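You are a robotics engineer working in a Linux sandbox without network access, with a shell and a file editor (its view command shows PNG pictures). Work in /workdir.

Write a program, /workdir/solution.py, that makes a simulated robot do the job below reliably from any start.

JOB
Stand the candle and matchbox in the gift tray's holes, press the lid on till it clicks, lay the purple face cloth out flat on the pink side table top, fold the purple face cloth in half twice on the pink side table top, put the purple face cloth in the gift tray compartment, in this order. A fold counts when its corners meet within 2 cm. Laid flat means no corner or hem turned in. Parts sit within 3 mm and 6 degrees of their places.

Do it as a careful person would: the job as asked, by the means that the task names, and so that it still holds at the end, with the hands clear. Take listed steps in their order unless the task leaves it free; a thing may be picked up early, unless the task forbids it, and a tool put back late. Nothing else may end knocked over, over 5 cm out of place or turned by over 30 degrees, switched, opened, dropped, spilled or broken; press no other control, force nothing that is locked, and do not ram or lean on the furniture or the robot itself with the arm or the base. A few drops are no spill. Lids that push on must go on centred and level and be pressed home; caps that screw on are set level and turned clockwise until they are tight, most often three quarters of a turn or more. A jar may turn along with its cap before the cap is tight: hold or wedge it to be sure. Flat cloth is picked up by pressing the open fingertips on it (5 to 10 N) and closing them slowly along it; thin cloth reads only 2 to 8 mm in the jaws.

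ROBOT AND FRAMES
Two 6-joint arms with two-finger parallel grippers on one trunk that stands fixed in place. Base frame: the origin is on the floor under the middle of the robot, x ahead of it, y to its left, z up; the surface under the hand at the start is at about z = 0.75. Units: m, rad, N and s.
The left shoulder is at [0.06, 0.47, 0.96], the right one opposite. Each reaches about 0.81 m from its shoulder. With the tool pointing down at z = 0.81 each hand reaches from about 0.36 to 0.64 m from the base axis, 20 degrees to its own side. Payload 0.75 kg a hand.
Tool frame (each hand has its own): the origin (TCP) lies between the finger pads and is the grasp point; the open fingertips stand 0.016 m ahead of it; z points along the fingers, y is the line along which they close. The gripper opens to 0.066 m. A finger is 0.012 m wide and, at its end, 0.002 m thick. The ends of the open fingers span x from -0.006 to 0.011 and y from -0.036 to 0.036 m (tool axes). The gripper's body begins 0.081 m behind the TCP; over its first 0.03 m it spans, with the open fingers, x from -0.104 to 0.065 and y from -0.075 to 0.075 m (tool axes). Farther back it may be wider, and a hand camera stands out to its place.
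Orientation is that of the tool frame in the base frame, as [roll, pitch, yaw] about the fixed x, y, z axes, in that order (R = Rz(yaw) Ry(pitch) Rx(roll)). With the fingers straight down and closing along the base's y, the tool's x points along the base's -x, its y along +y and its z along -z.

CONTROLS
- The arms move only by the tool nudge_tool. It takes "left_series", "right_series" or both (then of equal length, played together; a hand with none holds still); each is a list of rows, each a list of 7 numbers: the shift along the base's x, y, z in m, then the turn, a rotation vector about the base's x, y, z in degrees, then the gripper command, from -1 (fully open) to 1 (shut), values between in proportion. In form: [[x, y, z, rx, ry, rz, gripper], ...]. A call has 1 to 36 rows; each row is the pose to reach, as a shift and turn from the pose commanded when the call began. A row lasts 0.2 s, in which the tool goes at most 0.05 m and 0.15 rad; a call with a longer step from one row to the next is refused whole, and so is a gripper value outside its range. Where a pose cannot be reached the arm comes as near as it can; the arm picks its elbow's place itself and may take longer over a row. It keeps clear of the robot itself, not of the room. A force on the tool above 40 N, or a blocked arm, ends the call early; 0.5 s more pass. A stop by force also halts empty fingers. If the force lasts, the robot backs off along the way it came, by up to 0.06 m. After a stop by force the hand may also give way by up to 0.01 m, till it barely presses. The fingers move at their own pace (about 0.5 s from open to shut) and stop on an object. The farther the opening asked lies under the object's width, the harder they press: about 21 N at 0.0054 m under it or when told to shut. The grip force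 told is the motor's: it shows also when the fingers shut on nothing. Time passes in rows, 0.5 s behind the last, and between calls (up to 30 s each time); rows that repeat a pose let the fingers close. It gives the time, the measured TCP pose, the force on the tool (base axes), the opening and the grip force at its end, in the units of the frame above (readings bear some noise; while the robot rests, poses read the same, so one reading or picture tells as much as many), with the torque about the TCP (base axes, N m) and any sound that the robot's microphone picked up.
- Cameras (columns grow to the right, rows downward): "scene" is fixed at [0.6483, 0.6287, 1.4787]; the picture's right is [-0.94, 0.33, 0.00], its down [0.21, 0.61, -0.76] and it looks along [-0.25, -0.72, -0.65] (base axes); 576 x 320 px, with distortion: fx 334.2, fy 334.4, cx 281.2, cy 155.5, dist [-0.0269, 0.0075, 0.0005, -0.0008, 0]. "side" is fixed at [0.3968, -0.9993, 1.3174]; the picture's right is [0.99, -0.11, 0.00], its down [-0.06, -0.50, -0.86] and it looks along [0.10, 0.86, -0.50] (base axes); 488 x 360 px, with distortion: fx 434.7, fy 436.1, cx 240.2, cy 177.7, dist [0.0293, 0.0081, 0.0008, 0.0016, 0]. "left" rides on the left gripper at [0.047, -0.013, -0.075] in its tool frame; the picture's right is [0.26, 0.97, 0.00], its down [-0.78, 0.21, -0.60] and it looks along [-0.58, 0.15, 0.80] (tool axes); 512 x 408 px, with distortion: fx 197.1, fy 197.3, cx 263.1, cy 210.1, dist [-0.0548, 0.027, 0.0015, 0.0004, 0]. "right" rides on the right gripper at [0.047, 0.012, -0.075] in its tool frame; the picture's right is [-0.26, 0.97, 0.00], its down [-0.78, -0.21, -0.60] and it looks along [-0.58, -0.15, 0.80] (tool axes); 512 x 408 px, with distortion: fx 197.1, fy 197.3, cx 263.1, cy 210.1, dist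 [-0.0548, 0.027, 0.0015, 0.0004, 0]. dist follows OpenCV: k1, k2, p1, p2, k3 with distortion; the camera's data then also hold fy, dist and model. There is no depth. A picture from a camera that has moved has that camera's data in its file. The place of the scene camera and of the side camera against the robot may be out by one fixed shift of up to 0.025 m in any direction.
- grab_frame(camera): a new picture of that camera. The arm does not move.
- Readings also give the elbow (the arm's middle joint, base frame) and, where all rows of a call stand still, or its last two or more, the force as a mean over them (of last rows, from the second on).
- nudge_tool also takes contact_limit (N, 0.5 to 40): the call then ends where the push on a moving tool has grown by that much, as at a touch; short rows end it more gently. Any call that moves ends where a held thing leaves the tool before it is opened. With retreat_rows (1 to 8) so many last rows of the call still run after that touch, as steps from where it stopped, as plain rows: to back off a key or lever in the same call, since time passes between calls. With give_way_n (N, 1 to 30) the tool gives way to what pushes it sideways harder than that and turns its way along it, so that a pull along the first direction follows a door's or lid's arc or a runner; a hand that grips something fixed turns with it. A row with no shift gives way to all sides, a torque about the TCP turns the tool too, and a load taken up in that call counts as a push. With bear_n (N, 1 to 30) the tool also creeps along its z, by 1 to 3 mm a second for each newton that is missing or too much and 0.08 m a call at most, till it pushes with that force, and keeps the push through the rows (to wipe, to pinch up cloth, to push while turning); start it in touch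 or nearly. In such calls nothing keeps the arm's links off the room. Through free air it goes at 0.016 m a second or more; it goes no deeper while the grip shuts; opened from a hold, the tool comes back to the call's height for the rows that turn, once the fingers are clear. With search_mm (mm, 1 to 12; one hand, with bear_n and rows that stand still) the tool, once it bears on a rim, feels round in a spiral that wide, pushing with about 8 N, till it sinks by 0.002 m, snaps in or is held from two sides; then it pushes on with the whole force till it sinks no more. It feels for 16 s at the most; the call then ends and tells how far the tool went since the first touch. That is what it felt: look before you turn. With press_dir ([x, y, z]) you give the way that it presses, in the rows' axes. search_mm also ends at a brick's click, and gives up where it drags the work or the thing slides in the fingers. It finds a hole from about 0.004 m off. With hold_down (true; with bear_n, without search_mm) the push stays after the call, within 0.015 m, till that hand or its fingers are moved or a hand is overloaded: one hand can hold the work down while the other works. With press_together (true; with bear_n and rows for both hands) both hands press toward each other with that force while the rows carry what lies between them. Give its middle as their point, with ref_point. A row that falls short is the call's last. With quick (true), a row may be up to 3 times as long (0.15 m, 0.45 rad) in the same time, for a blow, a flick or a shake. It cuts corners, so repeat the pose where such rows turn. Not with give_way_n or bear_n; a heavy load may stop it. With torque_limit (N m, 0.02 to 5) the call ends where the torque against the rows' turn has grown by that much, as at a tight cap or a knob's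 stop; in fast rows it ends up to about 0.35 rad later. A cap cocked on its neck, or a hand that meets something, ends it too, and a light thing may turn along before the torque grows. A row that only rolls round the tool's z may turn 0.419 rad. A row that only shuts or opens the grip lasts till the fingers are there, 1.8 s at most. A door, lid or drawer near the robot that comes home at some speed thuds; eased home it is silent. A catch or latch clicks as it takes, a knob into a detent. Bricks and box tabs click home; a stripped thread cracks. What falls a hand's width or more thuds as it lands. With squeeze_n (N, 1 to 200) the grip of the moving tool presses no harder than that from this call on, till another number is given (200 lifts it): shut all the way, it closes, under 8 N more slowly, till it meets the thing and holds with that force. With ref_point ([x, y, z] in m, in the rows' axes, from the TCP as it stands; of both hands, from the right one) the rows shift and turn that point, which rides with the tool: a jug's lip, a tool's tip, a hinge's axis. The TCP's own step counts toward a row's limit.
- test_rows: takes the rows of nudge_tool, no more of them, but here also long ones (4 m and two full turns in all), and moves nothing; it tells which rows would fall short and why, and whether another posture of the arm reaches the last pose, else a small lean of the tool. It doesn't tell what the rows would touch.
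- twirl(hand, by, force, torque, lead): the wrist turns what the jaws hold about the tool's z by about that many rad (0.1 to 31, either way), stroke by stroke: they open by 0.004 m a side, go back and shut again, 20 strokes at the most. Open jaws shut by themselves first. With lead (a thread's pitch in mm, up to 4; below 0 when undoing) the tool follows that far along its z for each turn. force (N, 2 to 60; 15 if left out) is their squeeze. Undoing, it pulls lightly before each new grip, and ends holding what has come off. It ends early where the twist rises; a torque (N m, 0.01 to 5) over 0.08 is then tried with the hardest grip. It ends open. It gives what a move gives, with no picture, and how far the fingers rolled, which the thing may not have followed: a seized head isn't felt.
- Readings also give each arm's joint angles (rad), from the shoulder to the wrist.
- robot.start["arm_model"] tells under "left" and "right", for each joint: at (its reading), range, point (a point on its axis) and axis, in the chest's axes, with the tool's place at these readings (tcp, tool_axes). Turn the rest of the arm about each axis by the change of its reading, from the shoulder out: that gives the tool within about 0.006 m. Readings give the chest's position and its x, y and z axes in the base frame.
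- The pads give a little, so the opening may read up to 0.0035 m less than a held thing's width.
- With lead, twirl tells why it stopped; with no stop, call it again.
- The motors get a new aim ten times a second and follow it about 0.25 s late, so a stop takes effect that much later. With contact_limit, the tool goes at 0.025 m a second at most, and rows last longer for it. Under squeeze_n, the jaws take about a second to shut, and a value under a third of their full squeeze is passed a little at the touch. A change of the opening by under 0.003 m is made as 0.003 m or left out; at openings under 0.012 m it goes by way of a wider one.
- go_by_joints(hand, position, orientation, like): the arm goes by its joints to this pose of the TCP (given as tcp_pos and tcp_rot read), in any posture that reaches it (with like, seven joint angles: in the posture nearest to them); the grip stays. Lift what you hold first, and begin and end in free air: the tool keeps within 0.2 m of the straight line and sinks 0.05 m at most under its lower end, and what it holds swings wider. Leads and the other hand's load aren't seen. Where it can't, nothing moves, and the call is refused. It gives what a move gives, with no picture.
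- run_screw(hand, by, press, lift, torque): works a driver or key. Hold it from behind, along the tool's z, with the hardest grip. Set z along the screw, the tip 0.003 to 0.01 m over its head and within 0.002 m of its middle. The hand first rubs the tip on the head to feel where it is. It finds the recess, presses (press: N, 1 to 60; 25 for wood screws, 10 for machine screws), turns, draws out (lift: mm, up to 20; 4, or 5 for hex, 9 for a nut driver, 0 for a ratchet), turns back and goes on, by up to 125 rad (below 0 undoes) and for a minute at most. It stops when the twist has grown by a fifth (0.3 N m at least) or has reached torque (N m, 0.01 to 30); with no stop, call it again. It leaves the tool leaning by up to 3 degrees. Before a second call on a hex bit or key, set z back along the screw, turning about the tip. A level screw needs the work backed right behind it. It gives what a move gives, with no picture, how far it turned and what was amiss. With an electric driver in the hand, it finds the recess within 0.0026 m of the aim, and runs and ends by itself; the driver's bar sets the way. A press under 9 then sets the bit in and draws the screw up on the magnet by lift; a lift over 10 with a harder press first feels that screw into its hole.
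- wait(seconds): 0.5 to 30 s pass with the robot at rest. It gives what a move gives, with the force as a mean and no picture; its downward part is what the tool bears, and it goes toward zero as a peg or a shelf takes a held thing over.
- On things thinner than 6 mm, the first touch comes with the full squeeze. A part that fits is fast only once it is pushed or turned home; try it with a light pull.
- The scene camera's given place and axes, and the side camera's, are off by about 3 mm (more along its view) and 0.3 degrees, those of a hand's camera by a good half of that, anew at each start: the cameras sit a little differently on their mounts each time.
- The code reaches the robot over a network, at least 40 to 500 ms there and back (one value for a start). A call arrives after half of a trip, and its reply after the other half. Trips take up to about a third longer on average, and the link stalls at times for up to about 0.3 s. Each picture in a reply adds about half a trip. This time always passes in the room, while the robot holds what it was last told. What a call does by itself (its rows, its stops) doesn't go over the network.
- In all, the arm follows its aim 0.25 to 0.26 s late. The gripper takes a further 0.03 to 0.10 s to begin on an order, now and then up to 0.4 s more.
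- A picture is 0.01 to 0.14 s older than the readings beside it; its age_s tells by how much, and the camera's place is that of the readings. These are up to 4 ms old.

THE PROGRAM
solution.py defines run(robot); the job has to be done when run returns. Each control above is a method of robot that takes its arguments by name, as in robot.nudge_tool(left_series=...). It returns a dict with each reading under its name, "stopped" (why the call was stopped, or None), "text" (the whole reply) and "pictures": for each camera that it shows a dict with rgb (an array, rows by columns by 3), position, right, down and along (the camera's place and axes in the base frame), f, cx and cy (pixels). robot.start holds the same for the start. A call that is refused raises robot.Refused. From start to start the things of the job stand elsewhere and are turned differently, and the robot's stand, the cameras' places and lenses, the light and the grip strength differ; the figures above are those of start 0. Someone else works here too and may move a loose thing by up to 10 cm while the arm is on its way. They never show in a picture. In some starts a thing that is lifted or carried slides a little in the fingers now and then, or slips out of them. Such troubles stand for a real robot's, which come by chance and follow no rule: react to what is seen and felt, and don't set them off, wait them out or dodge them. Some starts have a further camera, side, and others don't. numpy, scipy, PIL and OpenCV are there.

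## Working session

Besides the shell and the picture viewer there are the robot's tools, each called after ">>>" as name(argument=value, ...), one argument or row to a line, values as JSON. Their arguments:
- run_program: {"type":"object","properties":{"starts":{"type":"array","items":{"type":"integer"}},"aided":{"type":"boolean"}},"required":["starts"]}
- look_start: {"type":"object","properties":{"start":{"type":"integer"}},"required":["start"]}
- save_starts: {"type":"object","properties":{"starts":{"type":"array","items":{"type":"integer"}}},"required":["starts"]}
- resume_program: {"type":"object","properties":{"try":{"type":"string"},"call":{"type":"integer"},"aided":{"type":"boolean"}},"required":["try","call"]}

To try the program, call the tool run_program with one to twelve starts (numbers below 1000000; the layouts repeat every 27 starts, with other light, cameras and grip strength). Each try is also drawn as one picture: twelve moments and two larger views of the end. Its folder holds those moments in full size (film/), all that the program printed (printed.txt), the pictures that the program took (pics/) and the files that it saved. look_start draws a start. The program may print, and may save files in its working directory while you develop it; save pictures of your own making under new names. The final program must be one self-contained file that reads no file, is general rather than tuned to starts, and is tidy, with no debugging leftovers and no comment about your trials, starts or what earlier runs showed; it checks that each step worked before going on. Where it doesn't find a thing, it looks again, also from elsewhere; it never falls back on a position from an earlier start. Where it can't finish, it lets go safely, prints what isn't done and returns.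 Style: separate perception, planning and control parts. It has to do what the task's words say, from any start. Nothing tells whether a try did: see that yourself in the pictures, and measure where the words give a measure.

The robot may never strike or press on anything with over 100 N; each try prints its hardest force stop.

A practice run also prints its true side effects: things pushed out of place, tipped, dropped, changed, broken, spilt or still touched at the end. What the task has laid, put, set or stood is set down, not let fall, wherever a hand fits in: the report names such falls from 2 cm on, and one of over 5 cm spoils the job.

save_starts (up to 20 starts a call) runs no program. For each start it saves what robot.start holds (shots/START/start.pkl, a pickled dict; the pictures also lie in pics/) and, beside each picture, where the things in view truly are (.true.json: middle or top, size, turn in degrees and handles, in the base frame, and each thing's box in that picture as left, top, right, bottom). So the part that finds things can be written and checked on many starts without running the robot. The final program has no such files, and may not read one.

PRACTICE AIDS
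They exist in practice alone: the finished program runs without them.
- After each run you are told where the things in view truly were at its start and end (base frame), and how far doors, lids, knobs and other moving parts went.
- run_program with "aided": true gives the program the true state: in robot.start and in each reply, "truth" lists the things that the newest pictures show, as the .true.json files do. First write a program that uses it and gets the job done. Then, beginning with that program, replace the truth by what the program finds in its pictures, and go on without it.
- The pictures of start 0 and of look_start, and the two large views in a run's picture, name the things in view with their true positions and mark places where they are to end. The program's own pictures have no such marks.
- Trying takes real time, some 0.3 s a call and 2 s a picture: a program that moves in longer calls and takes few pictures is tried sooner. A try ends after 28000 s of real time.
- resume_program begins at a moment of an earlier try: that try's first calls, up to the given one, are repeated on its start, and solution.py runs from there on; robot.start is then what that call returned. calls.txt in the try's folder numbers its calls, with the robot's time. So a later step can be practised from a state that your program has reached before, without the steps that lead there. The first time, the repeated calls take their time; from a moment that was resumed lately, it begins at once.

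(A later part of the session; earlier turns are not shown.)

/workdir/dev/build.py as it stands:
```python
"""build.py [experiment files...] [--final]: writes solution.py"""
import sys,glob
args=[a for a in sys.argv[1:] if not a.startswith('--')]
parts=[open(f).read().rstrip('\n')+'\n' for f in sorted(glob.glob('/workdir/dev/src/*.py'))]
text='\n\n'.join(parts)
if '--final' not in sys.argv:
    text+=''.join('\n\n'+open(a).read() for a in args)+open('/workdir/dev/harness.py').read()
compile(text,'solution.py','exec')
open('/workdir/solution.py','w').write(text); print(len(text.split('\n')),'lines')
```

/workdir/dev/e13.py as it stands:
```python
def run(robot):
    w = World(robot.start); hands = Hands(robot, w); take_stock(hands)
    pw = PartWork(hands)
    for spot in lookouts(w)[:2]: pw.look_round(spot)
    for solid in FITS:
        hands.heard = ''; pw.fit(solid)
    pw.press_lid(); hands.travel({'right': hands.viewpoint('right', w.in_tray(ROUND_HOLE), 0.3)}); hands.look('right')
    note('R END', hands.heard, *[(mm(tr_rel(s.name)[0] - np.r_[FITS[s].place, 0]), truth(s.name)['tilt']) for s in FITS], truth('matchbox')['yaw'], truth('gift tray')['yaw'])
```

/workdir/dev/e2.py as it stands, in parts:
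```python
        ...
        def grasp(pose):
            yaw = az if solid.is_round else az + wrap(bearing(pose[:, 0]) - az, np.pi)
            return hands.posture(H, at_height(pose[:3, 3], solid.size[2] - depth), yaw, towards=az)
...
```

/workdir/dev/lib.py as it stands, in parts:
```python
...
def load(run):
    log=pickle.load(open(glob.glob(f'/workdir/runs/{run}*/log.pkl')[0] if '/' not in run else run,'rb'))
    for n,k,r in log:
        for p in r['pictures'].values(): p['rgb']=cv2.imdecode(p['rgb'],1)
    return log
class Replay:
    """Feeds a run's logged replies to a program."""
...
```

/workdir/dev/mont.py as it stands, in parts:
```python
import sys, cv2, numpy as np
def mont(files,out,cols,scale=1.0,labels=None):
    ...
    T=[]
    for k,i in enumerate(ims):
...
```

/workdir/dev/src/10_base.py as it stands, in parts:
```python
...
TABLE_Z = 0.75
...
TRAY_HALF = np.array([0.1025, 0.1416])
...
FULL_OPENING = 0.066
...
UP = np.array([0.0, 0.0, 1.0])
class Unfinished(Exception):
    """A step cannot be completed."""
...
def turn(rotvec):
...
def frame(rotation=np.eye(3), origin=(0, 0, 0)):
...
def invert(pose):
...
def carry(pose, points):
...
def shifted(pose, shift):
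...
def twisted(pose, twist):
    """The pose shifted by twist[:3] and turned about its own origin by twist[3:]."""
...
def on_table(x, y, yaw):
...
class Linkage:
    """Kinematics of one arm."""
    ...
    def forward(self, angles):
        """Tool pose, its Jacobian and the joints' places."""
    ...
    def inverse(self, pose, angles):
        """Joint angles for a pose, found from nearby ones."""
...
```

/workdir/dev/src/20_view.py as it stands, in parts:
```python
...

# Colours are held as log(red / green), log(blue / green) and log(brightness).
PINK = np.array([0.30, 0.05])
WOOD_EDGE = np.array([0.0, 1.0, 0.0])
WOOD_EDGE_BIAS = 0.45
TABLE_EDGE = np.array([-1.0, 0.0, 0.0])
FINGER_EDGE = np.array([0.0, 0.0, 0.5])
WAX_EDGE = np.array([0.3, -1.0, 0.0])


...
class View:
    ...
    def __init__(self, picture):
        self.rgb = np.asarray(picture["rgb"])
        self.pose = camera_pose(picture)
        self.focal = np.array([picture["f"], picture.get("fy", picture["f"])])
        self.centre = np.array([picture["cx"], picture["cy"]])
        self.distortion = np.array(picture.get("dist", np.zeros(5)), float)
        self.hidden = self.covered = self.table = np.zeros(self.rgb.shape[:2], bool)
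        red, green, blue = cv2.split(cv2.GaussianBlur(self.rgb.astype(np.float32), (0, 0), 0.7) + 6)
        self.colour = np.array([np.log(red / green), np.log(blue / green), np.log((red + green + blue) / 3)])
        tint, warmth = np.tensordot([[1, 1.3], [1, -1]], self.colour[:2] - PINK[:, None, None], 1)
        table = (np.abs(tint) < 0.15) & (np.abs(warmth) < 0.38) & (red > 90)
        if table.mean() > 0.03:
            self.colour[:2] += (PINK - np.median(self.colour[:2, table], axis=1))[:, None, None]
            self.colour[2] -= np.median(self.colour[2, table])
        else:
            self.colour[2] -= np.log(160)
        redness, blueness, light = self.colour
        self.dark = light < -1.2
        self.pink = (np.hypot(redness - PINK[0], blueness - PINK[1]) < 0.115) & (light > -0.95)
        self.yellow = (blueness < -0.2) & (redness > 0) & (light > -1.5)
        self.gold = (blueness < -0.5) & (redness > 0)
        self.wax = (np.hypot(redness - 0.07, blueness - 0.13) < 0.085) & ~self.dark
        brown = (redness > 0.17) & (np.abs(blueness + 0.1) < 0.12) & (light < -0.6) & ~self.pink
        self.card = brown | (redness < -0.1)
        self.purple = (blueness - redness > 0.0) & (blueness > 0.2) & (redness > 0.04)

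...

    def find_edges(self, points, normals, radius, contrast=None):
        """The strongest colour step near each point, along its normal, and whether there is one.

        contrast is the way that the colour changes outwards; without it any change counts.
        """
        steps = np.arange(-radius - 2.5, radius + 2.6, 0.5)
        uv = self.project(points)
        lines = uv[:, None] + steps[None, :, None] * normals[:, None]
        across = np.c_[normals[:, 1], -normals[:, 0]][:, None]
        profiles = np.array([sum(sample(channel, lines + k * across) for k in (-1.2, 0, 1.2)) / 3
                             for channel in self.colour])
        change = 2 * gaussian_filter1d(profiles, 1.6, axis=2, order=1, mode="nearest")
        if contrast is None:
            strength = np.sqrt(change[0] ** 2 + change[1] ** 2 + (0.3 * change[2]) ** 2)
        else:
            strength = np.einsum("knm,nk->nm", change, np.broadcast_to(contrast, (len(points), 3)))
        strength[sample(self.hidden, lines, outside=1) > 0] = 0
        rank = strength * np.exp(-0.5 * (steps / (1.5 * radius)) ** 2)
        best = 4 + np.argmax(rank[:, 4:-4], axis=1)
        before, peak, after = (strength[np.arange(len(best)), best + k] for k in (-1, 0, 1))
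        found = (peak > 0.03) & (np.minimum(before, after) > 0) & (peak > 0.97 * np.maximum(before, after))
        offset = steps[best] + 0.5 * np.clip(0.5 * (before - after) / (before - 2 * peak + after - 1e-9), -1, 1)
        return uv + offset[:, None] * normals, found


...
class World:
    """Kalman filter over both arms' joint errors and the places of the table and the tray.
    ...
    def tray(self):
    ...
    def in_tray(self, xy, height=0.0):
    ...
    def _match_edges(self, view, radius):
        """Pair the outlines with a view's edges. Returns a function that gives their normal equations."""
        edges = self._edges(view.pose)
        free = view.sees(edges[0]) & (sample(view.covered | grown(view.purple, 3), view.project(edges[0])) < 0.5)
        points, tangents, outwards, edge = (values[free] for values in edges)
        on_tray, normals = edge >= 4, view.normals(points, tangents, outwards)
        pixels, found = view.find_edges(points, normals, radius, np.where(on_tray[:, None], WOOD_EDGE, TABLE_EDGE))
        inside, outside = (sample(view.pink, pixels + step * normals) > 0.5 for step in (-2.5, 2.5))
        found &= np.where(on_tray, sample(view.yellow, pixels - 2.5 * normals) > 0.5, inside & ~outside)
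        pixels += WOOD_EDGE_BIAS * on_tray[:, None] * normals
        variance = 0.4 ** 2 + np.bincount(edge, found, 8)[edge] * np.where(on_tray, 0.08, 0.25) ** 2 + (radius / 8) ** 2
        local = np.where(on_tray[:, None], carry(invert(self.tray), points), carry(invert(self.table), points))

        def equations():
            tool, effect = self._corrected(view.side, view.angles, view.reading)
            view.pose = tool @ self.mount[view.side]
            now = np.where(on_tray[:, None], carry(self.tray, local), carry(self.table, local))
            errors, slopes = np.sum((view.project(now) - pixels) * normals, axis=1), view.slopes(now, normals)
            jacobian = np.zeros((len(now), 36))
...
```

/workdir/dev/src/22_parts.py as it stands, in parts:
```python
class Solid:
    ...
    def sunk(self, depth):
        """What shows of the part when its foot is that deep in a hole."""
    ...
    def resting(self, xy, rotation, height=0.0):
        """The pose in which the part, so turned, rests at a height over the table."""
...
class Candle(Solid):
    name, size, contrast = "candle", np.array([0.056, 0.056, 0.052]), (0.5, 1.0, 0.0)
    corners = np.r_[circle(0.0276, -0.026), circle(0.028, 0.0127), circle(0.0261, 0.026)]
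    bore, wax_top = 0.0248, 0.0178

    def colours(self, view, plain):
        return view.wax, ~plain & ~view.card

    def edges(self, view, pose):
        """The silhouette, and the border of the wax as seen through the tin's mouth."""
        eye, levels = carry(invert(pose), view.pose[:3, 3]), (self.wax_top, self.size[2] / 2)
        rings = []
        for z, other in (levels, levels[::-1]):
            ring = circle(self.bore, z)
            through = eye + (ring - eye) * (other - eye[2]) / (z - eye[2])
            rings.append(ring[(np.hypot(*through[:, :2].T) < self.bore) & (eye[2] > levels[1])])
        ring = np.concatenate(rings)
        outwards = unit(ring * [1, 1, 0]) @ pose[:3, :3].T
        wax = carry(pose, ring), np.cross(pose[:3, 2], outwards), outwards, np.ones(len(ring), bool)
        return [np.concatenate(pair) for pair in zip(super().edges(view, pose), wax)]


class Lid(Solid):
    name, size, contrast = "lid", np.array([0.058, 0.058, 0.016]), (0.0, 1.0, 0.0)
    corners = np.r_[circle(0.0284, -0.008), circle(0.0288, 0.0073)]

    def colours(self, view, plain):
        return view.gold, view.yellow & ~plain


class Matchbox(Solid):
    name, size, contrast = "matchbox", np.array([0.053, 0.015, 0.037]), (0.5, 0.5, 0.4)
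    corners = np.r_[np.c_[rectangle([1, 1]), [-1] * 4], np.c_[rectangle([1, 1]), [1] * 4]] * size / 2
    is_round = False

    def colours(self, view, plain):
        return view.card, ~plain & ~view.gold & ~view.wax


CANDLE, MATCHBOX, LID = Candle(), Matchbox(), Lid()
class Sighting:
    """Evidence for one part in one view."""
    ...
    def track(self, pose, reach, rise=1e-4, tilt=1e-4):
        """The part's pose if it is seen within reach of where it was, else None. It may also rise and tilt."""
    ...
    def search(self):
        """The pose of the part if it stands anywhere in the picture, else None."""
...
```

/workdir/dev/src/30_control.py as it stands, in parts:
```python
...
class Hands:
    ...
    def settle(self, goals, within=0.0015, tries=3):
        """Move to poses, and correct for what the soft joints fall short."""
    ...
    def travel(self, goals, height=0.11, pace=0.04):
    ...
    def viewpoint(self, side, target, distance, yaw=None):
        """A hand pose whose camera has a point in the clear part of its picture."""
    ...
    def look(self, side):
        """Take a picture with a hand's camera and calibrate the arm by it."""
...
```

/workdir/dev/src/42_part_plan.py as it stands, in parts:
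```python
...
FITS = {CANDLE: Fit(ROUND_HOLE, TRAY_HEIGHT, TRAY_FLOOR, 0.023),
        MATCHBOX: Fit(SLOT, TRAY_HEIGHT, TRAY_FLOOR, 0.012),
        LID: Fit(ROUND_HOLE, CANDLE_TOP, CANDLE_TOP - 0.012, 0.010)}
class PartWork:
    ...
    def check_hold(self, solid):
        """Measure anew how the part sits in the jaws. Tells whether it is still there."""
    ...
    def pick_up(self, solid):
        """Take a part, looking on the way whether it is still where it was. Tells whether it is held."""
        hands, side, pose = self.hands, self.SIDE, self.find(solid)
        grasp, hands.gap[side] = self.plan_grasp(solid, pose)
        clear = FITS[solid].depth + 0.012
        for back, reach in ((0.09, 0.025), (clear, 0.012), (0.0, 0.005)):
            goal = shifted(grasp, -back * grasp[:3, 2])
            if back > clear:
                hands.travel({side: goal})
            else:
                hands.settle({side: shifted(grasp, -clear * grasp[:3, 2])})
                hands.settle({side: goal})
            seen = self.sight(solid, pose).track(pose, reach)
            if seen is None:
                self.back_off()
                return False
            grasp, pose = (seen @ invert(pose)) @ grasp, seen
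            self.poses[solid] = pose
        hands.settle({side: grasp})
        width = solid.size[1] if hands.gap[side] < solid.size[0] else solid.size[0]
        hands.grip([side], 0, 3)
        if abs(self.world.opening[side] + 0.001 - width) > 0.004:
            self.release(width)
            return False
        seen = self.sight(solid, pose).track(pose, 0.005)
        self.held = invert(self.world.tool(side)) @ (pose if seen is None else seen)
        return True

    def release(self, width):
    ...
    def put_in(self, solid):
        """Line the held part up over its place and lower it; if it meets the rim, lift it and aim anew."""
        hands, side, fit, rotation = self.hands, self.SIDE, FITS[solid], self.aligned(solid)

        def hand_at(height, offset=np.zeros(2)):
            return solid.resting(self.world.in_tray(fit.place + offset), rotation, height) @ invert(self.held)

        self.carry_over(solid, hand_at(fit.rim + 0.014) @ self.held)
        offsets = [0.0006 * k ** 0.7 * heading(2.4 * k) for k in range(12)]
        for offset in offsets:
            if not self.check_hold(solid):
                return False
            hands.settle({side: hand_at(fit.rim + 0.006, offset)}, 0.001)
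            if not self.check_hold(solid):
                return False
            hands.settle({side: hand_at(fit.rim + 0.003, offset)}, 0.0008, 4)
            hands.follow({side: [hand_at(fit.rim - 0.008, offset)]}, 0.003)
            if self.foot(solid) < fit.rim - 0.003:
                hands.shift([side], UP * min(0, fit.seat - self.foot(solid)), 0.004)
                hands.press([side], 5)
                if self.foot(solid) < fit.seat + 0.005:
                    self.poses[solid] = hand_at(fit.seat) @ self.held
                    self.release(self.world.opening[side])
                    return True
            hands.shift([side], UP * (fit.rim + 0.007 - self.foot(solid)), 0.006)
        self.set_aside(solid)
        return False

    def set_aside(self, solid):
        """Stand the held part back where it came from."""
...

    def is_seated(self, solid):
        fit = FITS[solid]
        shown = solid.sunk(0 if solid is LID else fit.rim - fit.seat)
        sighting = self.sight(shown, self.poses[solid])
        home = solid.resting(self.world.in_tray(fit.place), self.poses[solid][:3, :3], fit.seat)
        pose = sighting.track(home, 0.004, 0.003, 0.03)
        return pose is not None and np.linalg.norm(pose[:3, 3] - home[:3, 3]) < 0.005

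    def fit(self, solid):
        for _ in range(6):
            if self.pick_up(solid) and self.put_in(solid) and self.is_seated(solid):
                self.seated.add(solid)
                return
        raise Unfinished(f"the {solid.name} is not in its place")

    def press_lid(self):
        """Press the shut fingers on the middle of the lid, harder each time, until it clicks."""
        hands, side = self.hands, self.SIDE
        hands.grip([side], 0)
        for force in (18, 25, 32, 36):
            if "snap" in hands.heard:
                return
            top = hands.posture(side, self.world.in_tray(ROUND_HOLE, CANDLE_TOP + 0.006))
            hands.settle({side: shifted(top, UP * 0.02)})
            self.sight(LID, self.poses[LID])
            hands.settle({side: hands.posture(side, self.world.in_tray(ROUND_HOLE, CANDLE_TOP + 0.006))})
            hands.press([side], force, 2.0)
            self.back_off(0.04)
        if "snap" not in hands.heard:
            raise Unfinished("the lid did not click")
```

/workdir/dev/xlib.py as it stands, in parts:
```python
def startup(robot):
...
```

View /workdir/dev/m.png

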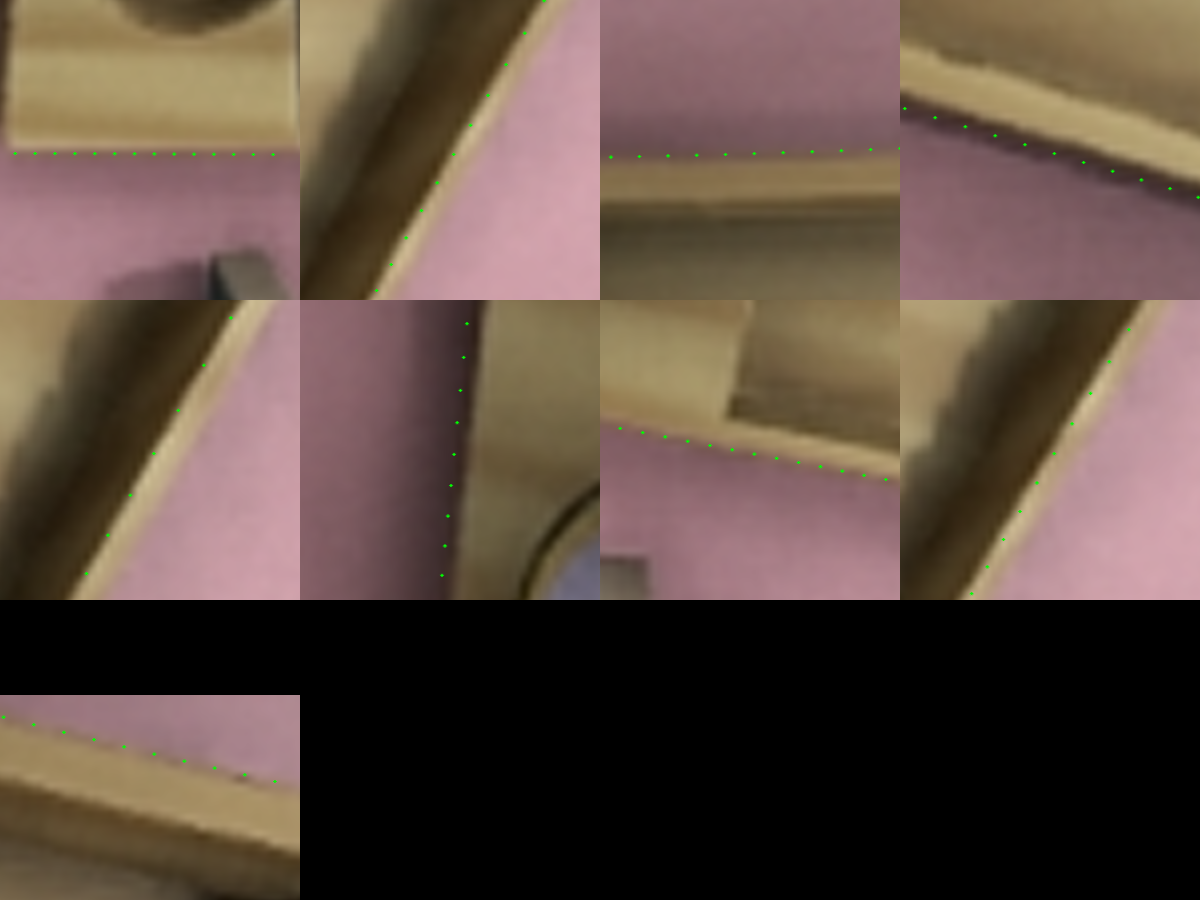

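```bash
cd /workdir; python3 - <<'EOF'
p='dev/src/20_view.py'; s=open(p).read()
s=s.replace('''# Colours are held as log(red / green), log(blue / green) and log(brightness).
PINK = np.array([0.30, 0.05])
WOOD_EDGE = np.array([0.0, 1.0, 0.0])
WOOD_EDGE_BIAS = 0.45
TABLE_EDGE = np.array([-1.0, 0.0, 0.0])
FINGER_EDGE = np.array([0.0, 0.0, 0.5])
WAX_EDGE = np.array([0.3, -1.0, 0.0])
''','''# Colours are held as log(red / green), log(blue / green), log(brightness) and the amount of yellow.
# An edge is known by the way in which these change outwards.
PINK = np.array([0.30, 0.05])
RIM_EDGE = np.array([0.0, 0.0, 0.0, -1.0])
FOOT_EDGE = np.array([0.0, 1.0, 0.0, 0.0])
TABLE_EDGE = np.array([-1.0, 0.0, 0.0, 0.0])
FINGER_EDGE = np.array([0.0, 0.0, 0.5, 0.0])
WAX_EDGE = np.array([0.3, -1.0, 0.0, 0.0])
''')
s=s.replace('''        redness, blueness, light = self.colour
''','''        redness, blueness, light = self.colour
        self.colour = np.array([redness, blueness, light, (PINK[1] - blueness) * np.exp(light)], np.float32)
''')
s=s.replace('''    def find_edges(self, points, normals, radius, contrast=None):
        """The strongest colour step near each point, along its normal, and whether there is one.

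        contrast is the way that the colour changes outwards; without it any change counts.
        """''','''    def find_edges(self, points, normals, radius, contrast):
        """The strongest colour step of a kind near each point, along its normal, and whether there is one."""''')
s=s.replace('''        if contrast is None:
            strength = np.sqrt(change[0] ** 2 + change[1] ** 2 + (0.3 * change[2]) ** 2)
        else:
            strength = np.einsum("knm,nk->nm", change, np.broadcast_to(contrast, (len(points), 3)))
''','''        strength = np.einsum("knm,nk->nm", change, np.broadcast_to(contrast, (len(points), 4)))
''')
s=s.replace('''        pixels, found = view.find_edges(points, normals, radius, np.where(on_tray[:, None], WOOD_EDGE, TABLE_EDGE))
''','''        contrast = np.where(points[:, 2:] > TABLE_Z + 0.01, RIM_EDGE, np.where(on_tray[:, None], FOOT_EDGE, TABLE_EDGE))
        pixels, found = view.find_edges(points, normals, radius, contrast)
''')
s=s.replace('''        pixels += WOOD_EDGE_BIAS * on_tray[:, None] * normals
''','')
open(p,'w').write(s)
p='dev/src/22_parts.py'; s=open(p).read()
s=s.replace("(0.5, 1.0, 0.0)","(0.5, 1.0, 0.0, 0.0)").replace("(0.0, 1.0, 0.0)\n","(0.0, 1.0, 0.0, 0.0)\n").replace("(0.5, 0.5, 0.4)","(0.5, 0.5, 0.4, 0.0)")
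open(p,'w').write(s)
EOF
cat > dev/t31.py <<'EOF'
exec(open('/workdir/dev/lib.py').read()); exec(open('/workdir/dev/xlib.py').read())
note=lambda *a:None
truth=lambda w:None
from multiprocessing import Pool
if len(sys.argv)>1: TRAY_HALF[:]=eval(sys.argv[1])
def job(d):
    log=load(f'{d}/log.pkl'); rp=Replay(log); views=[]; reg=World.register; out=[]
    def spy(self,vs,*a):
        reg(self,vs,*a)
        if len(vs)==1 and vs[0].side=='right':
            v=vs[0]
            for so in (CANDLE,MATCHBOX,LID):
                t=[t for n,t in rp.truth.items() if so.name in n][0]; y=rp.truth.get('wooden gift tray') or dict(centre=np.array(rp.truth['gift tray compartment']['top'])-[0,0.039,0],yaw=-90)
                p=Sighting(v,so,self).search()
                if p is not None:
                    e=carry(invert(self.tray if abs(self.state[35])<1.5 else self.tray@frame(turn(UP*np.pi))),p[:3,3])-carry(invert(on_table(*y['centre'][:2],np.radians(y['yaw']+90))),np.array(t['centre']))
                    out.append([len(views),*e[:2]*1e3,v.tray_match])
            views.append(v)
    World.register=spy
    try: startup(rp)
    finally: World.register=reg
    return out
if __name__=='__main__':
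    R=np.array(sum(Pool(2).map(job,sorted(glob.glob('/workdir/runs/017*')+glob.glob('/workdir/runs/021*'))),[]))
    for k in (0,1): print(k,(R[:,0]==k).sum(),R[R[:,0]==k,1:].mean(0),R[R[:,0]==k,1:].std(0),R[R[:,0]==k,3].min())
EOF
python3 dev/t31.py; python3 dev/t31.py '[0.102,0.141]'; grep -E '^  #(1[2-9]|2[0-6]) |SETTLED' runs/022_start22/trace.txt | cut -c1-150 | head -24
```

```text
0 39 [ 0.81 -1.87  0.98] [0.8  0.8  0.01] 0.9540229885057471
1 33 [ 1.25 -1.18  1.  ] [0.41 0.57 0.  ] 0.9871794871794872
0 39 [ 0.7  -0.96  0.99] [0.81 0.64 0.01] 0.9411764705882353
1 33 [ 0.57 -0.89  1.  ] [0.41 0.47 0.  ] 0.9871794871794872
  #12 t17.1 r n8 [125.  207.2 -21.4] g-1.00 -> [0.5484, -0.2158, 1.0282] F[-9.0, -4.7, -3.8] w0.0661 0.1   
  #13 grab_frame {'camera': 'right'}
  #14 t19.8 r n7 [  15.9   68.6 -146.1] g-1.00 -> [0.5613, -0.1505, 0.88] F[-9.2, -6.9, 0.3] w0.0661 0.0   
  #15 grab_frame {'camera': 'right'}
  #16 t21.6 r n3 [ 10.6   3.7 -51.7] g-1.00 -> [0.5699, -0.1437, 0.8284] F[-9.4, -6.1, 1.0] w0.0661 0.0   
SETTLED [0.8,-0.4,-0,-2.8,-4.1,7.2]
SETTLED [0.8,-0.4,-0,-2.8,-4.1,7.2]
  #17 grab_frame {'camera': 'right'}
SETTLED [0.8,-0.4,0.1,-3.4,-4.2,8]
  #18 t23.2 r n2 [  5.5   1.1 -34.7] g-1.00 -> [0.5773, -0.142, 0.7986] F[-1.0, 0.0, 1.8] w0.0661 0.0   
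  #19 t24.1 r n1 [-6.9  4.2 -4.8] g-1.00 -> [0.5752, -0.1419, 0.7961] F[1.8, 1.0, 1.4] w0.0661 0.1   
  #20 t25.2 r n1 [ 0.5 -0.7 -2.1] g-1.00 -> [0.5714, -0.1439, 0.7882] F[-7.1, -4.7, 1.8] w0.0661 0.1   
SETTLED [3.7,2.4,5.7,17.7,-20,1.2]
  #21 grab_frame {'camera': 'right'}
  #22 t26.6 r n1 [ 6.3  0.4 16.3] g-1.00 -> [0.5744, -0.1402, 0.7901] F[10.3, 6.4, -2.5] w0.0661 0.0   
  #23 t27.5 r n1 [ 4.  -0.9 10.1] g-1.00 -> [0.5766, -0.1417, 0.7999] F[-3.8, -2.5, -1.7] w0.0661 0.0   
  #24 t28.5 r n1 [ -4.7  -0.3 -11.4] g-1.00 -> [0.575, -0.1424, 0.7906] F[10.3, 6.2, -2.4] w0.0661 0.1   
SETTLED [0.1,0.9,3.7,-1.2,3.9,-3.9]
  #25 t30.0 r n3 [0. 0. 0.] g1.00 -> [0.5738, -0.1426, 0.7904] F[8.7, 5.9, -0.4] w0.0549 19.9   
  #26 grab_frame {'camera': 'right'}
SETTLED [-0.3,0.5,0.5,-1.8,5.8,4.6]
SETTLED [-0.4,0.5,0.2,-2.9,-3.5,5.7]
```

```bash
cd /workdir; sed -i 's/^TRAY_HALF = .*/TRAY_HALF = np.array([0.102, 0.141])/' dev/src/10_base.py; cat > dev/t32.py <<'EOF'
exec(open('/workdir/dev/lib.py').read())
log=pickle.load(open(glob.glob(f'/workdir/runs/{sys.argv[1]}/log.pkl')[0],'rb'))
s=log[0][2]; L=Linkage(s['arm_model']['right'],frame(np.transpose(s['chest axes']),s['chest position']))
rd=lambda r:frame(Rotation.from_euler('xyz',r['right_tcp_rot']).as_matrix(),r['right_tcp_pos'])
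cmd=rd(s); q=np.array(s['right_joint angles'])[L.real]; last=q; lastc=q
np.set_printoptions(precision=0,suppress=True,linewidth=200,formatter={'float':lambda x:'%5.0f'%x})
for i,(n,k,r) in enumerate(log[:int(sys.argv[3])]):
    if n=='nudge_tool' and 'right_series' in k:
        row=np.array(k['right_series'][-1]); cmd=twisted(cmd,np.r_[row[:3],np.radians(row[3:6])])
        q=np.array(r['right_joint angles'])[L.real]
        off=rd(r)@invert(L.forward(q)[0]); qc=L.inverse(invert(off)@cmd,q)
        if i>=int(sys.argv[2]): print(i,len(k['right_series']),'dcmd',(qc-lastc)*1e3,'dq',(q-last)*1e3,'lag',(qc-q)*1e3,'bear' if 'bear_n' in k else '')
        last,lastc=q,qc
EOF
python3 dev/t32.py 022_start22 0 41; python3 dev/t32.py 022_start9 10 45
```

```text
1 11 dcmd [  214   199  -412     5   204  -127] dq [  210   202  -405     7   199  -123] lag [    4    -3    -7    -2     5    -4] 
4 5 dcmd [ -195    63    10   -33   -93   -30] dq [ -187    59     9   -33   -91   -33] lag [   -4     1    -6    -2     3    -1] 
6 8 dcmd [  347   547  -771     7    40     8] dq [  344   557  -770     7    39    13] lag [   -1    -9    -7    -3     4    -6] 
8 4 dcmd [   85   -26   -23    -1     8   -11] dq [   82    -2   -19     0     5   -11] lag [    1   -33   -10    -4     7    -6] 
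10 9 dcmd [ -435  -547   792    -1   -24    -0] dq [ -429  -560   773     0   -24     2] lag [   -5   -20     8    -5     7    -8] 
12 8 dcmd [  345   583  -781     1    20    -0] dq [  340   573  -771     0    29    -4] lag [    0   -10    -2    -3    -3    -5] 
14 7 dcmd [   88   264     7    -1  -249    -0] dq [   87   251    36    -2  -265    -3] lag [    2     2   -31    -2    13    -2] 
16 3 dcmd [   -7   112   -40    10   -59    15] dq [    0   117   -50     7   -52     7] lag [   -5    -3   -21     1     6     6] 
18 2 dcmd [   -0    70   -21    -9   -52   -21] dq [   -3    61   -18    -3   -61   -18] lag [   -3     6   -24    -5    15     3] 
19 1 dcmd [    9     8    -3     8    17    23] dq [    0     3     0     5     7    16] lag [    7    11   -27    -2    25    10] 
20 1 dcmd [    2     8    -7   -11     1   -20] dq [    3    20   -14    -9    22    -3] lag [    5    -1   -21    -4     4    -7] 
22 1 dcmd [   -8   -37    21     9   -26    -0] dq [    0   -13    21     6   -40    -9] lag [   -3   -25   -21    -1    18     2] 
23 1 dcmd [   -1     3   -37    -9    33    18] dq [   -2    -1   -29    -4    37    16] lag [   -2   -20   -29    -6    13     4] 
24 1 dcmd [    1    -1    37    10   -28   -22] dq [    0     0    31     2   -35   -14] lag [   -1   -21   -22     2    20    -4] 
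25 3 dcmd [    1    -0     1    -1     0    -1] dq [    0    -4     9     3    -2    -2] lag [   -1   -17   -31    -2    22    -3] 
27 13 dcmd [ -116  -652  1075     0  -426     9] dq [ -115  -647  1045     2  -407     5] lag [   -2   -22    -0    -4     3     1] 
29 1 dcmd [   12    61    16   -16   -50    26] dq [    7    35    25   -17   -59    25] lag [    2     4   -10    -3    12     3] 
30 1 dcmd [   -9   -26   -28    14    15   -27] dq [    0     1   -25    10    26   -20] lag [   -6   -22   -13     2     1    -5] 
31 1 dcmd [   -2    -3    37    -8   -28    15] dq [   -3    -3    23    -3   -28     7] lag [   -5   -22     1    -3     1     4] 
33 1 dcmd [   -1    33   -22    16    -8   -22] dq [    0    12    -7     8    -7   -10] lag [   -6    -1   -14     4     0    -9] 
34 1 dcmd [   -0   -31    24    -0    13     1] dq [   -2    -7    10     6     0    -7] lag [   -4   -25    -0    -2    13    -1] 
35 1 dcmd [    1    28   -26   -11     4    18] dq [   -2    -2    -3    -7     4     3] lag [   -2     5   -24    -6    13    15] 
36 1 dcmd [   10     4    -3     6    -0     5] dq [    0     6    -5     5     3     4] lag [    8     3   -22    -5    10    16] 
37 4 dcmd [    2    21    28   -12   -45    -1] dq [    2    21     8    -7   -33     2] lag [    8     3    -1    -9    -2    13] 
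38 3 dcmd [   -0    25     6     1   -30     3] dq [    0    22     4     0   -26     1] lag [    8     6     1    -8    -6    14] 
39 5 dcmd [    1    -0    -1     1    -0    -2] dq [    2     0     0    -2    -3     0] lag [    7     6     0    -5    -3    12] bear
40 3 dcmd [    0     0    -0    -4     3     2] dq [    0     0     0    -2     5     0] lag [    8     7     0    -7    -5    14] 
10 6 dcmd [  -13   276    -1   -10  -212   -26] dq [   -9   265    21    -7  -215   -21] lag [    1    -1   -11   -10    -6     1] 
12 3 dcmd [   10    91     1    10   -88    22] dq [    0    84    14     9   -96     9] lag [   11     5   -24    -8     2    14] 
13 1 dcmd [    2     8   -15   -11    18    -3] dq [    2    11   -12    -7     9     5] lag [   11     3   -27   -12    11     6] 
14 1 dcmd [    2   -23   -13     9     5   -19] dq [    5     0    -7     2     5   -14] lag [    7   -21   -32    -5    11     1] 
15 1 dcmd [  -10    -0     0    -1   -13    21] dq [    0     0     0     0   -21    14] lag [   -3   -21   -32    -7    19     8] 
16 1 dcmd [   -5    -1     0    -0    29   -19] dq [   -5    -2     0     2    27   -12] lag [   -3   -19   -32    -9    21     1] 
17 1 dcmd [    1    24     7    -8   -24    17] dq [    0     0     0    -7   -20    10] lag [   -2     4   -25   -10    17     8] 
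19 1 dcmd [    9     3    -3     9    21   -15] dq [    0     2     0     5    16    -9] lag [    7     5   -28    -6    22     2] 
20 1 dcmd [    0     0    -2    -7   -13    17] dq [    1     0     0    -5    -7    13] lag [    6     5   -30    -8    16     5] 
21 2 dcmd [    0    55     5    12   -60   -22] dq [    2    54     3     8   -56   -13] lag [    5     6   -28    -4    12    -4] 
22 1 dcmd [   -8     7    -9   -10    10    16] dq [    0     5     0    -5     7     7] lag [   -4     8   -37    -8    15     5] 
23 1 dcmd [   -2    -0    -4     8   -19   -15] dq [   -3     0     0     5   -21   -12] lag [   -2     7   -42    -5    17     2] 
25 1 dcmd [    9     4   -11   -14    26    24] dq [    0     2    -3    -7    18    16] lag [    7    10   -49   -12    25    10] 
26 1 dcmd [    1    -1    -3    11   -14   -19] dq [    1     1   -16     0    -4    -4] lag [    6     7   -37    -1    15    -5] 
27 1 dcmd [   -0   -28    30     2    10    -1] dq [    0     0    12     4     9    -1] lag [    6   -21   -18    -2    16    -5] 
28 3 dcmd [   -0     2    -3     1     4     0] dq [    0    -1     2     3     7    -2] lag [    6   -18   -23    -4    14    -3] 
30 13 dcmd [ -112  -628  1087    -3  -443     4] dq [ -106  -651  1066     7  -431   -11] lag [   -0     5    -2   -14     2    12] 
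32 1 dcmd [   13    33    10    -1   -45    15] dq [    2    29    12     0   -42     4] lag [   11     9    -4   -15    -1    22] 
33 1 dcmd [    4     4   -20     3    -1   -14] dq [    7     6    -3    -3    -5     2] lag [    8     7   -21    -9     3     6] 
34 1 dcmd [  -10   -27    22     5    12    -5] dq [    0     0     0     2    14    -4] lag [   -2   -20     1    -5     1     5] 
36 1 dcmd [    0    31     7   -14   -40    23] dq [   -2     5     9    -2   -37     7] lag [   -0     5    -1   -17    -2    21] 
37 1 dcmd [    9   -27     0    -4    16     2] dq [    0    -5     5   -11     7    11] lag [    9   -17    -6   -10     7    12] 
38 1 dcmd [    1    27   -24    16     1   -22] dq [    0     3    -4    13    -2   -16] lag [   10     8   -27    -7    10     6] 
39 1 dcmd [    1   -26    -3   -13     5    17] dq [    3     0    -7   -11     6    10] lag [    8   -18   -23    -8     9    13] 
40 4 dcmd [   -9    46    35    12   -41   -18] dq [   -1     2    11    16   -30   -15] lag [    0    26     1   -13    -2     9] 
41 2 dcmd [   -1   -39   -24     1    26     1] dq [   -2     0    -4     2    12    -2] lag [    1   -14   -19   -14    12    13] 
43 1 dcmd [   12    -6    -6   -23    16    33] dq [    5     0    -5   -28    18    35] lag [    8   -20   -20    -9    10    11] 
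44 1 dcmd [   -2    -7     2    18    -1   -29] dq [    0    -5    -3    12     8   -18] lag [    6   -23   -15    -3     1     0] 
```

```bash
cd /workdir; python3 - <<'EOF'
p='dev/src/42_part_plan.py'; s=open(p).read()
a=s.index("    def is_seated(self, solid):"); b=s.index("    def press_lid")
s=s[:a]+'''    def is_seated(self, solid):
        fit = FITS[solid]
        shown = solid.sunk(0 if solid is LID else fit.rim - fit.seat)
        home = solid.resting(self.world.in_tray(fit.place), self.world.tray[:3, :3] @ turn(UP * np.pi / 2), fit.seat)
        self.hands.travel({self.SIDE: self.hands.viewpoint(self.SIDE, home[:3, 3], 0.22)})
        sighting = Sighting(self.hands.look(self.SIDE), shown, self.world)
        home = solid.resting(self.world.in_tray(fit.place), home[:3, :3], fit.seat)
        pose = sighting.track(home, 0.003)
        if pose is None or np.linalg.norm(pose[:3, 3] - home[:3, 3]) > 0.004:
            return False
        self.poses[solid] = pose
        return True

    def fit(self, solid):
        for _ in range(6):
            if self.pick_up(solid):
                self.put_in(solid)
                if self.is_seated(solid):
                    self.seated.add(solid)
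                    return
        raise Unfinished(f"the {solid.name} is not in its place")

'''+s[b:]
s=s.replace('''                hands.settle({side: shifted(grasp, -clear * grasp[:3, 2])})
                hands.settle({side: goal})
''','''                hands.settle({side: shifted(grasp, -clear * grasp[:3, 2])}, 0.002)
                hands.settle({side: goal}, 0.003, 1)
''')
s=s.replace('''        hands.settle({side: grasp})
''','''        hands.settle({side: grasp}, 0.003, 2)
''')
s=s.replace('''                    self.poses[solid] = hand_at(fit.seat) @ self.held
                    self.release(self.world.opening[side])
                    return True
''','''                    return self.release(self.world.opening[side])
''')
s=s.replace('''            if not self.check_hold(solid):
                return False
''','''            if not self.check_hold(solid):
                return self.release(FULL_OPENING)
''')
s=s.replace('''        self.set_aside(solid)
        return False
''','''        self.set_aside(solid)
''')
open(p,'w').write(s)
EOF
python3 dev/build.py dev/plib.py dev/e13.py
```

```text
1865 lines
```

>>> run_program(
  starts=[1,9,22,18],
  aided=true,
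)

```text
start 1: the program ran to its end; ended at 104 s after 80 calls; force stops 0; side effects: none; picture: runs/023_start1/film.png
truly, at the start (base frame, m): lavender tin candle middle [0.589, -0.046, 0.776], turned 149.0 degrees; teal matchbox middle [0.445, -0.405, 0.768], turned -145.0 degrees; gold tin lid middle [0.367, -0.4, 0.758], turned 74.0 degrees; purple face cloth middle [0.598, -0.505, 0.77], its own corners [[0.608, -0.43, 0.754], [0.541, -0.504, 0.753], [0.6, -0.647, 0.753], [0.687, -0.429, 0.754]], 34% lying open; pink side table top top [0.533, -0.058, 0.75], turned -90.0 degrees; gift tray compartment top [0.412, -0.141, 0.755], turned -90.0 degrees; pink glass bead middle [0.444, 0.567, 0.757], turned -50.0 degrees; curled wax shaving middle [0.415, 0.586, 0.751], turned 45.0 degrees; curled wax shaving middle [0.405, 0.567, 0.751], turned 0.0 degrees; curled wax shaving middle [0.421, 0.58, 0.751], turned 47.0 degrees; curled wax shaving middle [0.419, 0.566, 0.751], turned 38.0 degrees; curled wax shaving middle [0.413, 0.597, 0.751], turned 50.0 degrees; curled wax shaving middle [0.388, 0.568, 0.751], turned 105.0 degrees; curled wax shaving middle [0.377, 0.579, 0.751], turned -2.0 degrees; curled wax shaving middle [0.379, 0.568, 0.751], turned 81.0 degrees; green resin bow middle [0.444, 0.593, 0.752], turned -110.0 degrees
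truly, at the end (base frame, m): lavender tin candle middle [0.454, -0.277, 0.781], turned 136.0 degrees; teal matchbox middle [0.445, -0.405, 0.768], turned -145.0 degrees; gold tin lid middle [0.367, -0.4, 0.758], turned 74.0 degrees; purple face cloth middle [0.598, -0.505, 0.77], its own corners [[0.608, -0.43, 0.754], [0.541, -0.504, 0.753], [0.6, -0.647, 0.753], [0.687, -0.429, 0.754]], 34% lying open; pink side table top top [0.533, -0.058, 0.75], turned -90.0 degrees; gift tray compartment top [0.414, -0.138, 0.755], turned -91.0 degrees; wooden gift tray middle [0.413, -0.177, 0.762], turned -91.0 degrees; toy frog middle [0.702, 0.053, 0.814], turned -104.0 degrees; toy mouse middle [0.708, 0.104, 0.803], turned -104.0 degrees; toy owl middle [0.762, 0.051, 0.846], turned -104.0 degrees; toy duck middle [0.71, 0.138, 0.792], turned -98.0 degrees; toy pig middle [0.761, 0.099, 0.847], turned -104.0 degrees; toy crab middle [0.698, 0.176, 0.797], turned -98.0 degrees; clear display stand middle [0.734, 0.126, 0.783], turned -90.0 degrees; toy lamb middle [0.698, 0.212, 0.796], turned -98.0 degrees; toy chick middle [0.762, 0.148, 0.847], turned -104.0 degrees
, in run
    hands.heard = ''; pw.fit(solid)
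                      ~~~~~~^^^^^^^
  File "solution.py", line 1366, in fit
    if self.pick_up(solid):
       ~~~~~~~~~~~~^^^^^^^
  File "solution.py", line 1790, in g
    r = f(self, *a, **k)
  File "solution.py", line 1269, in pick_up
    hands, side, pose = self.hands, self.SIDE, self.find(solid)
                                               ~~~~~~~~~^^^^^^^
  File "solution.py", line 1210, in find
    raise Unfinished(f"the {solid.name} was not found standing on the table")
<run_path>.Unfinished: the candle was not found standing on the table

calls 80 real 85

start 9: the program ran to its end; ended at 81 s after 52 calls; force stops 0; side effects: none; picture: runs/023_start9/film.png
truly, at the start (base frame, m): lavender tin candle middle [0.572, -0.156, 0.776], turned -130.0 degrees; teal matchbox middle [0.58, -0.246, 0.768], turned -173.0 degrees; gold tin lid middle [0.628, -0.32, 0.758], turned -125.0 degrees; purple face cloth middle [0.522, -0.507, 0.772], its own corners [[0.511, -0.437, 0.754], [0.475, -0.531, 0.753], [0.571, -0.641, 0.753], [0.578, -0.413, 0.754]], 33% lying open; pink side table top top [0.533, -0.058, 0.75], turned -90.0 degrees; gift tray compartment top [0.412, -0.141, 0.755], turned -90.0 degrees; wooden gift tray middle [0.412, -0.18, 0.762], turned -90.0 degrees
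truly, at the end (base frame, m): lavender tin candle middle [0.456, -0.277, 0.781], turned -135.0 degrees; teal matchbox middle [0.58, -0.246, 0.768], turned -173.0 degrees; gold tin lid middle [0.628, -0.32, 0.758], turned -125.0 degrees; purple face cloth middle [0.522, -0.507, 0.772], its own corners [[0.511, -0.437, 0.754], [0.475, -0.531, 0.753], [0.571, -0.641, 0.753], [0.578, -0.413, 0.754]], 33% lying open; pink side table top top [0.533, -0.058, 0.75], turned -90.0 degrees; gift tray compartment top [0.413, -0.14, 0.755], turned -90.0 degrees; wooden gift tray middle [0.413, -0.179, 0.762], turned -90.0 degrees; toy frog middle [0.702, 0.053, 0.814], turned -104.0 degrees; toy mouse middle [0.708, 0.104, 0.803], turned -104.0 degrees; toy owl middle [0.762, 0.051, 0.846], turned -104.0 degrees; toy duck middle [0.71, 0.138, 0.792], turned -98.0 degrees; toy crab middle [0.698, 0.176, 0.797], turned -98.0 degrees; toy pig middle [0.761, 0.099, 0.847], turned -104.0 degrees; clear display stand middle [0.734, 0.126, 0.783], turned -90.0 degrees; toy lamb middle [0.698, 0.212, 0.796], turned -98.0 degrees; toy chick middle [0.762, 0.148, 0.847], turned -104.0 degrees
, in run
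    hands.heard = ''; pw.fit(solid)
                      ~~~~~~^^^^^^^
  File "solution.py", line 1366, in fit
    if self.pick_up(solid):
       ~~~~~~~~~~~~^^^^^^^
  File "solution.py", line 1790, in g
    r = f(self, *a, **k)
  File "solution.py", line 1269, in pick_up
    hands, side, pose = self.hands, self.SIDE, self.find(solid)
                                               ~~~~~~~~~^^^^^^^
  File "solution.py", line 1210, in find
    raise Unfinished(f"the {solid.name} was not found standing on the table")
<run_path>.Unfinished: the candle was not found standing on the table

calls 52 real 61

start 22: the program ran to its end; ended at 67 s after 52 calls; force stops 0; side effects: none; picture: runs/023_start22/film.png
truly, at the start (base frame, m): lavender tin candle middle [0.574, -0.143, 0.776], turned -25.0 degrees; teal matchbox middle [0.619, -0.243, 0.768], turned 100.0 degrees; gold tin lid middle [0.396, -0.371, 0.758], turned -178.0 degrees; purple face cloth middle [0.537, -0.473, 0.771], its own corners [[0.537, -0.395, 0.753], [0.484, -0.482, 0.753], [0.572, -0.611, 0.753], [0.607, -0.388, 0.754]], 33% lying open; pink side table top top [0.533, -0.058, 0.75], turned -90.0 degrees; gift tray compartment top [0.412, -0.141, 0.755], turned -90.0 degrees; wooden gift tray middle [0.412, -0.18, 0.762], turned -90.0 degrees; toy frog middle [0.702, 0.053, 0.814], turned -104.0 degrees; toy mouse middle [0.708, 0.104, 0.803], turned -104.0 degrees; toy crab middle [0.698, 0.176, 0.797], turned -98.0 degrees; toy duck middle [0.71, 0.138, 0.792], turned -98.0 degrees; toy owl middle [0.762, 0.051, 0.846], turned -104.0 degrees
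truly, at the end (base frame, m): lavender tin candle middle [0.455, -0.278, 0.781], turned -33.0 degrees; teal matchbox middle [0.619, -0.243, 0.768], turned 100.0 degrees; gold tin lid middle [0.396, -0.371, 0.758], turned -178.0 degrees; purple face cloth middle [0.537, -0.473, 0.771], its own corners [[0.537, -0.395, 0.753], [0.484, -0.482, 0.753], [0.572, -0.611, 0.753], [0.607, -0.388, 0.754]], 33% lying open; pink side table top top [0.533, -0.058, 0.75], turned -90.0 degrees; gift tray compartment top [0.413, -0.141, 0.755], turned -90.0 degrees; wooden gift tray middle [0.413, -0.18, 0.762], turned -90.0 degrees; toy frog middle [0.702, 0.053, 0.814], turned -104.0 degrees; toy owl middle [0.762, 0.051, 0.846], turned -104.0 degrees; toy mouse middle [0.708, 0.104, 0.803], turned -104.0 degrees; toy pig middle [0.761, 0.099, 0.847], turned -104.0 degrees; toy duck middle [0.71, 0.138, 0.792], turned -98.0 degrees; toy crab middle [0.698, 0.176, 0.797], turned -98.0 degrees; clear display stand middle [0.734, 0.126, 0.783], turned -90.0 degrees; toy chick middle [0.762, 0.148, 0.847], turned -104.0 degrees; toy lamb middle [0.698, 0.212, 0.796], turned -98.0 degrees
, in run
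    hands.heard = ''; pw.fit(solid)
                      ~~~~~~^^^^^^^
  File "solution.py", line 1366, in fit
    if self.pick_up(solid):
       ~~~~~~~~~~~~^^^^^^^
  File "solution.py", line 1790, in g
    r = f(self, *a, **k)
  File "solution.py", line 1269, in pick_up
    hands, side, pose = self.hands, self.SIDE, self.find(solid)
                                               ~~~~~~~~~^^^^^^^
  File "solution.py", line 1210, in find
    raise Unfinished(f"the {solid.name} was not found standing on the table")
<run_path>.Unfinished: the candle was not found standing on the table

calls 52 real 56

start 18: the program ran to its end; ended at 93 s after 62 calls; force stops 0; side effects: none; picture: runs/023_start18/film.png
truly, at the start (base frame, m): lavender tin candle middle [0.615, -0.088, 0.776], turned 7.0 degrees; teal matchbox middle [0.627, -0.298, 0.768], turned 114.0 degrees; gold tin lid middle [0.604, -0.207, 0.758], turned 0.0 degrees; purple face cloth middle [0.515, -0.473, 0.771], its own corners [[0.521, -0.395, 0.753], [0.464, -0.477, 0.753], [0.53, -0.614, 0.753], [0.598, -0.395, 0.754]], 34% lying open; pink side table top top [0.533, -0.058, 0.75], turned -90.0 degrees; gift tray compartment top [0.412, -0.141, 0.755], turned -90.0 degrees; curled wax shaving middle [0.402, 0.618, 0.751], turned 21.0 degrees; curled wax shaving middle [0.41, 0.611, 0.751], turned 33.0 degrees; curled wax shaving middle [0.378, 0.615, 0.751], turned 53.0 degrees; curled wax shaving middle [0.413, 0.597, 0.751], turned 50.0 degrees; candle tin middle [0.337, 0.639, 0.763], turned -90.0 degrees; curled wax shaving middle [0.415, 0.586, 0.751], turned 45.0 degrees; curled wax shaving middle [0.409, 0.63, 0.751], turned 43.0 degrees; curled wax shaving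 middle [0.374, 0.627, 0.751], turned 78.0 degrees; curled wax shaving middle [0.377, 0.579, 0.751], turned -2.0 degrees; curled wax shaving middle [0.424, 0.619, 0.751], turned 107.0 degrees
truly, at the end (base frame, m): lavender tin candle middle [0.455, -0.279, 0.781], turned -1.0 degrees; teal matchbox middle [0.627, -0.298, 0.768], turned 114.0 degrees; gold tin lid middle [0.604, -0.207, 0.758], turned 0.0 degrees; purple face cloth middle [0.515, -0.473, 0.771], its own corners [[0.521, -0.395, 0.753], [0.464, -0.477, 0.753], [0.53, -0.614, 0.753], [0.598, -0.395, 0.754]], 34% lying open; pink side table top top [0.533, -0.058, 0.75], turned -90.0 degrees; gift tray compartment top [0.413, -0.141, 0.755], turned -90.0 degrees; wooden gift tray middle [0.413, -0.18, 0.762], turned -90.0 degrees; toy frog middle [0.702, 0.053, 0.814], turned -104.0 degrees; toy mouse middle [0.708, 0.104, 0.803], turned -104.0 degrees; toy owl middle [0.762, 0.051, 0.846], turned -104.0 degrees; toy duck middle [0.71, 0.138, 0.792], turned -98.0 degrees; toy crab middle [0.698, 0.176, 0.797], turned -98.0 degrees; toy pig middle [0.761, 0.099, 0.847], turned -104.0 degrees; clear display stand middle [0.734, 0.126, 0.783], turned -90.0 degrees; toy lamb middle [0.698, 0.212, 0.796], turned -98.0 degrees; toy chick middle [0.762, 0.148, 0.847], turned -104.0 degrees
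, in run
    hands.heard = ''; pw.fit(solid)
                      ~~~~~~^^^^^^^
  File "solution.py", line 1366, in fit
    if self.pick_up(solid):
       ~~~~~~~~~~~~^^^^^^^
  File "solution.py", line 1790, in g
    r = f(self, *a, **k)
  File "solution.py", line 1269, in pick_up
    hands, side, pose = self.hands, self.SIDE, self.find(solid)
                                               ~~~~~~~~~^^^^^^^
  File "solution.py", line 1210, in find
    raise Unfinished(f"the {solid.name} was not found standing on the table")
<run_path>.Unfinished: the candle was not found standing on the table

calls 62 real 76
```

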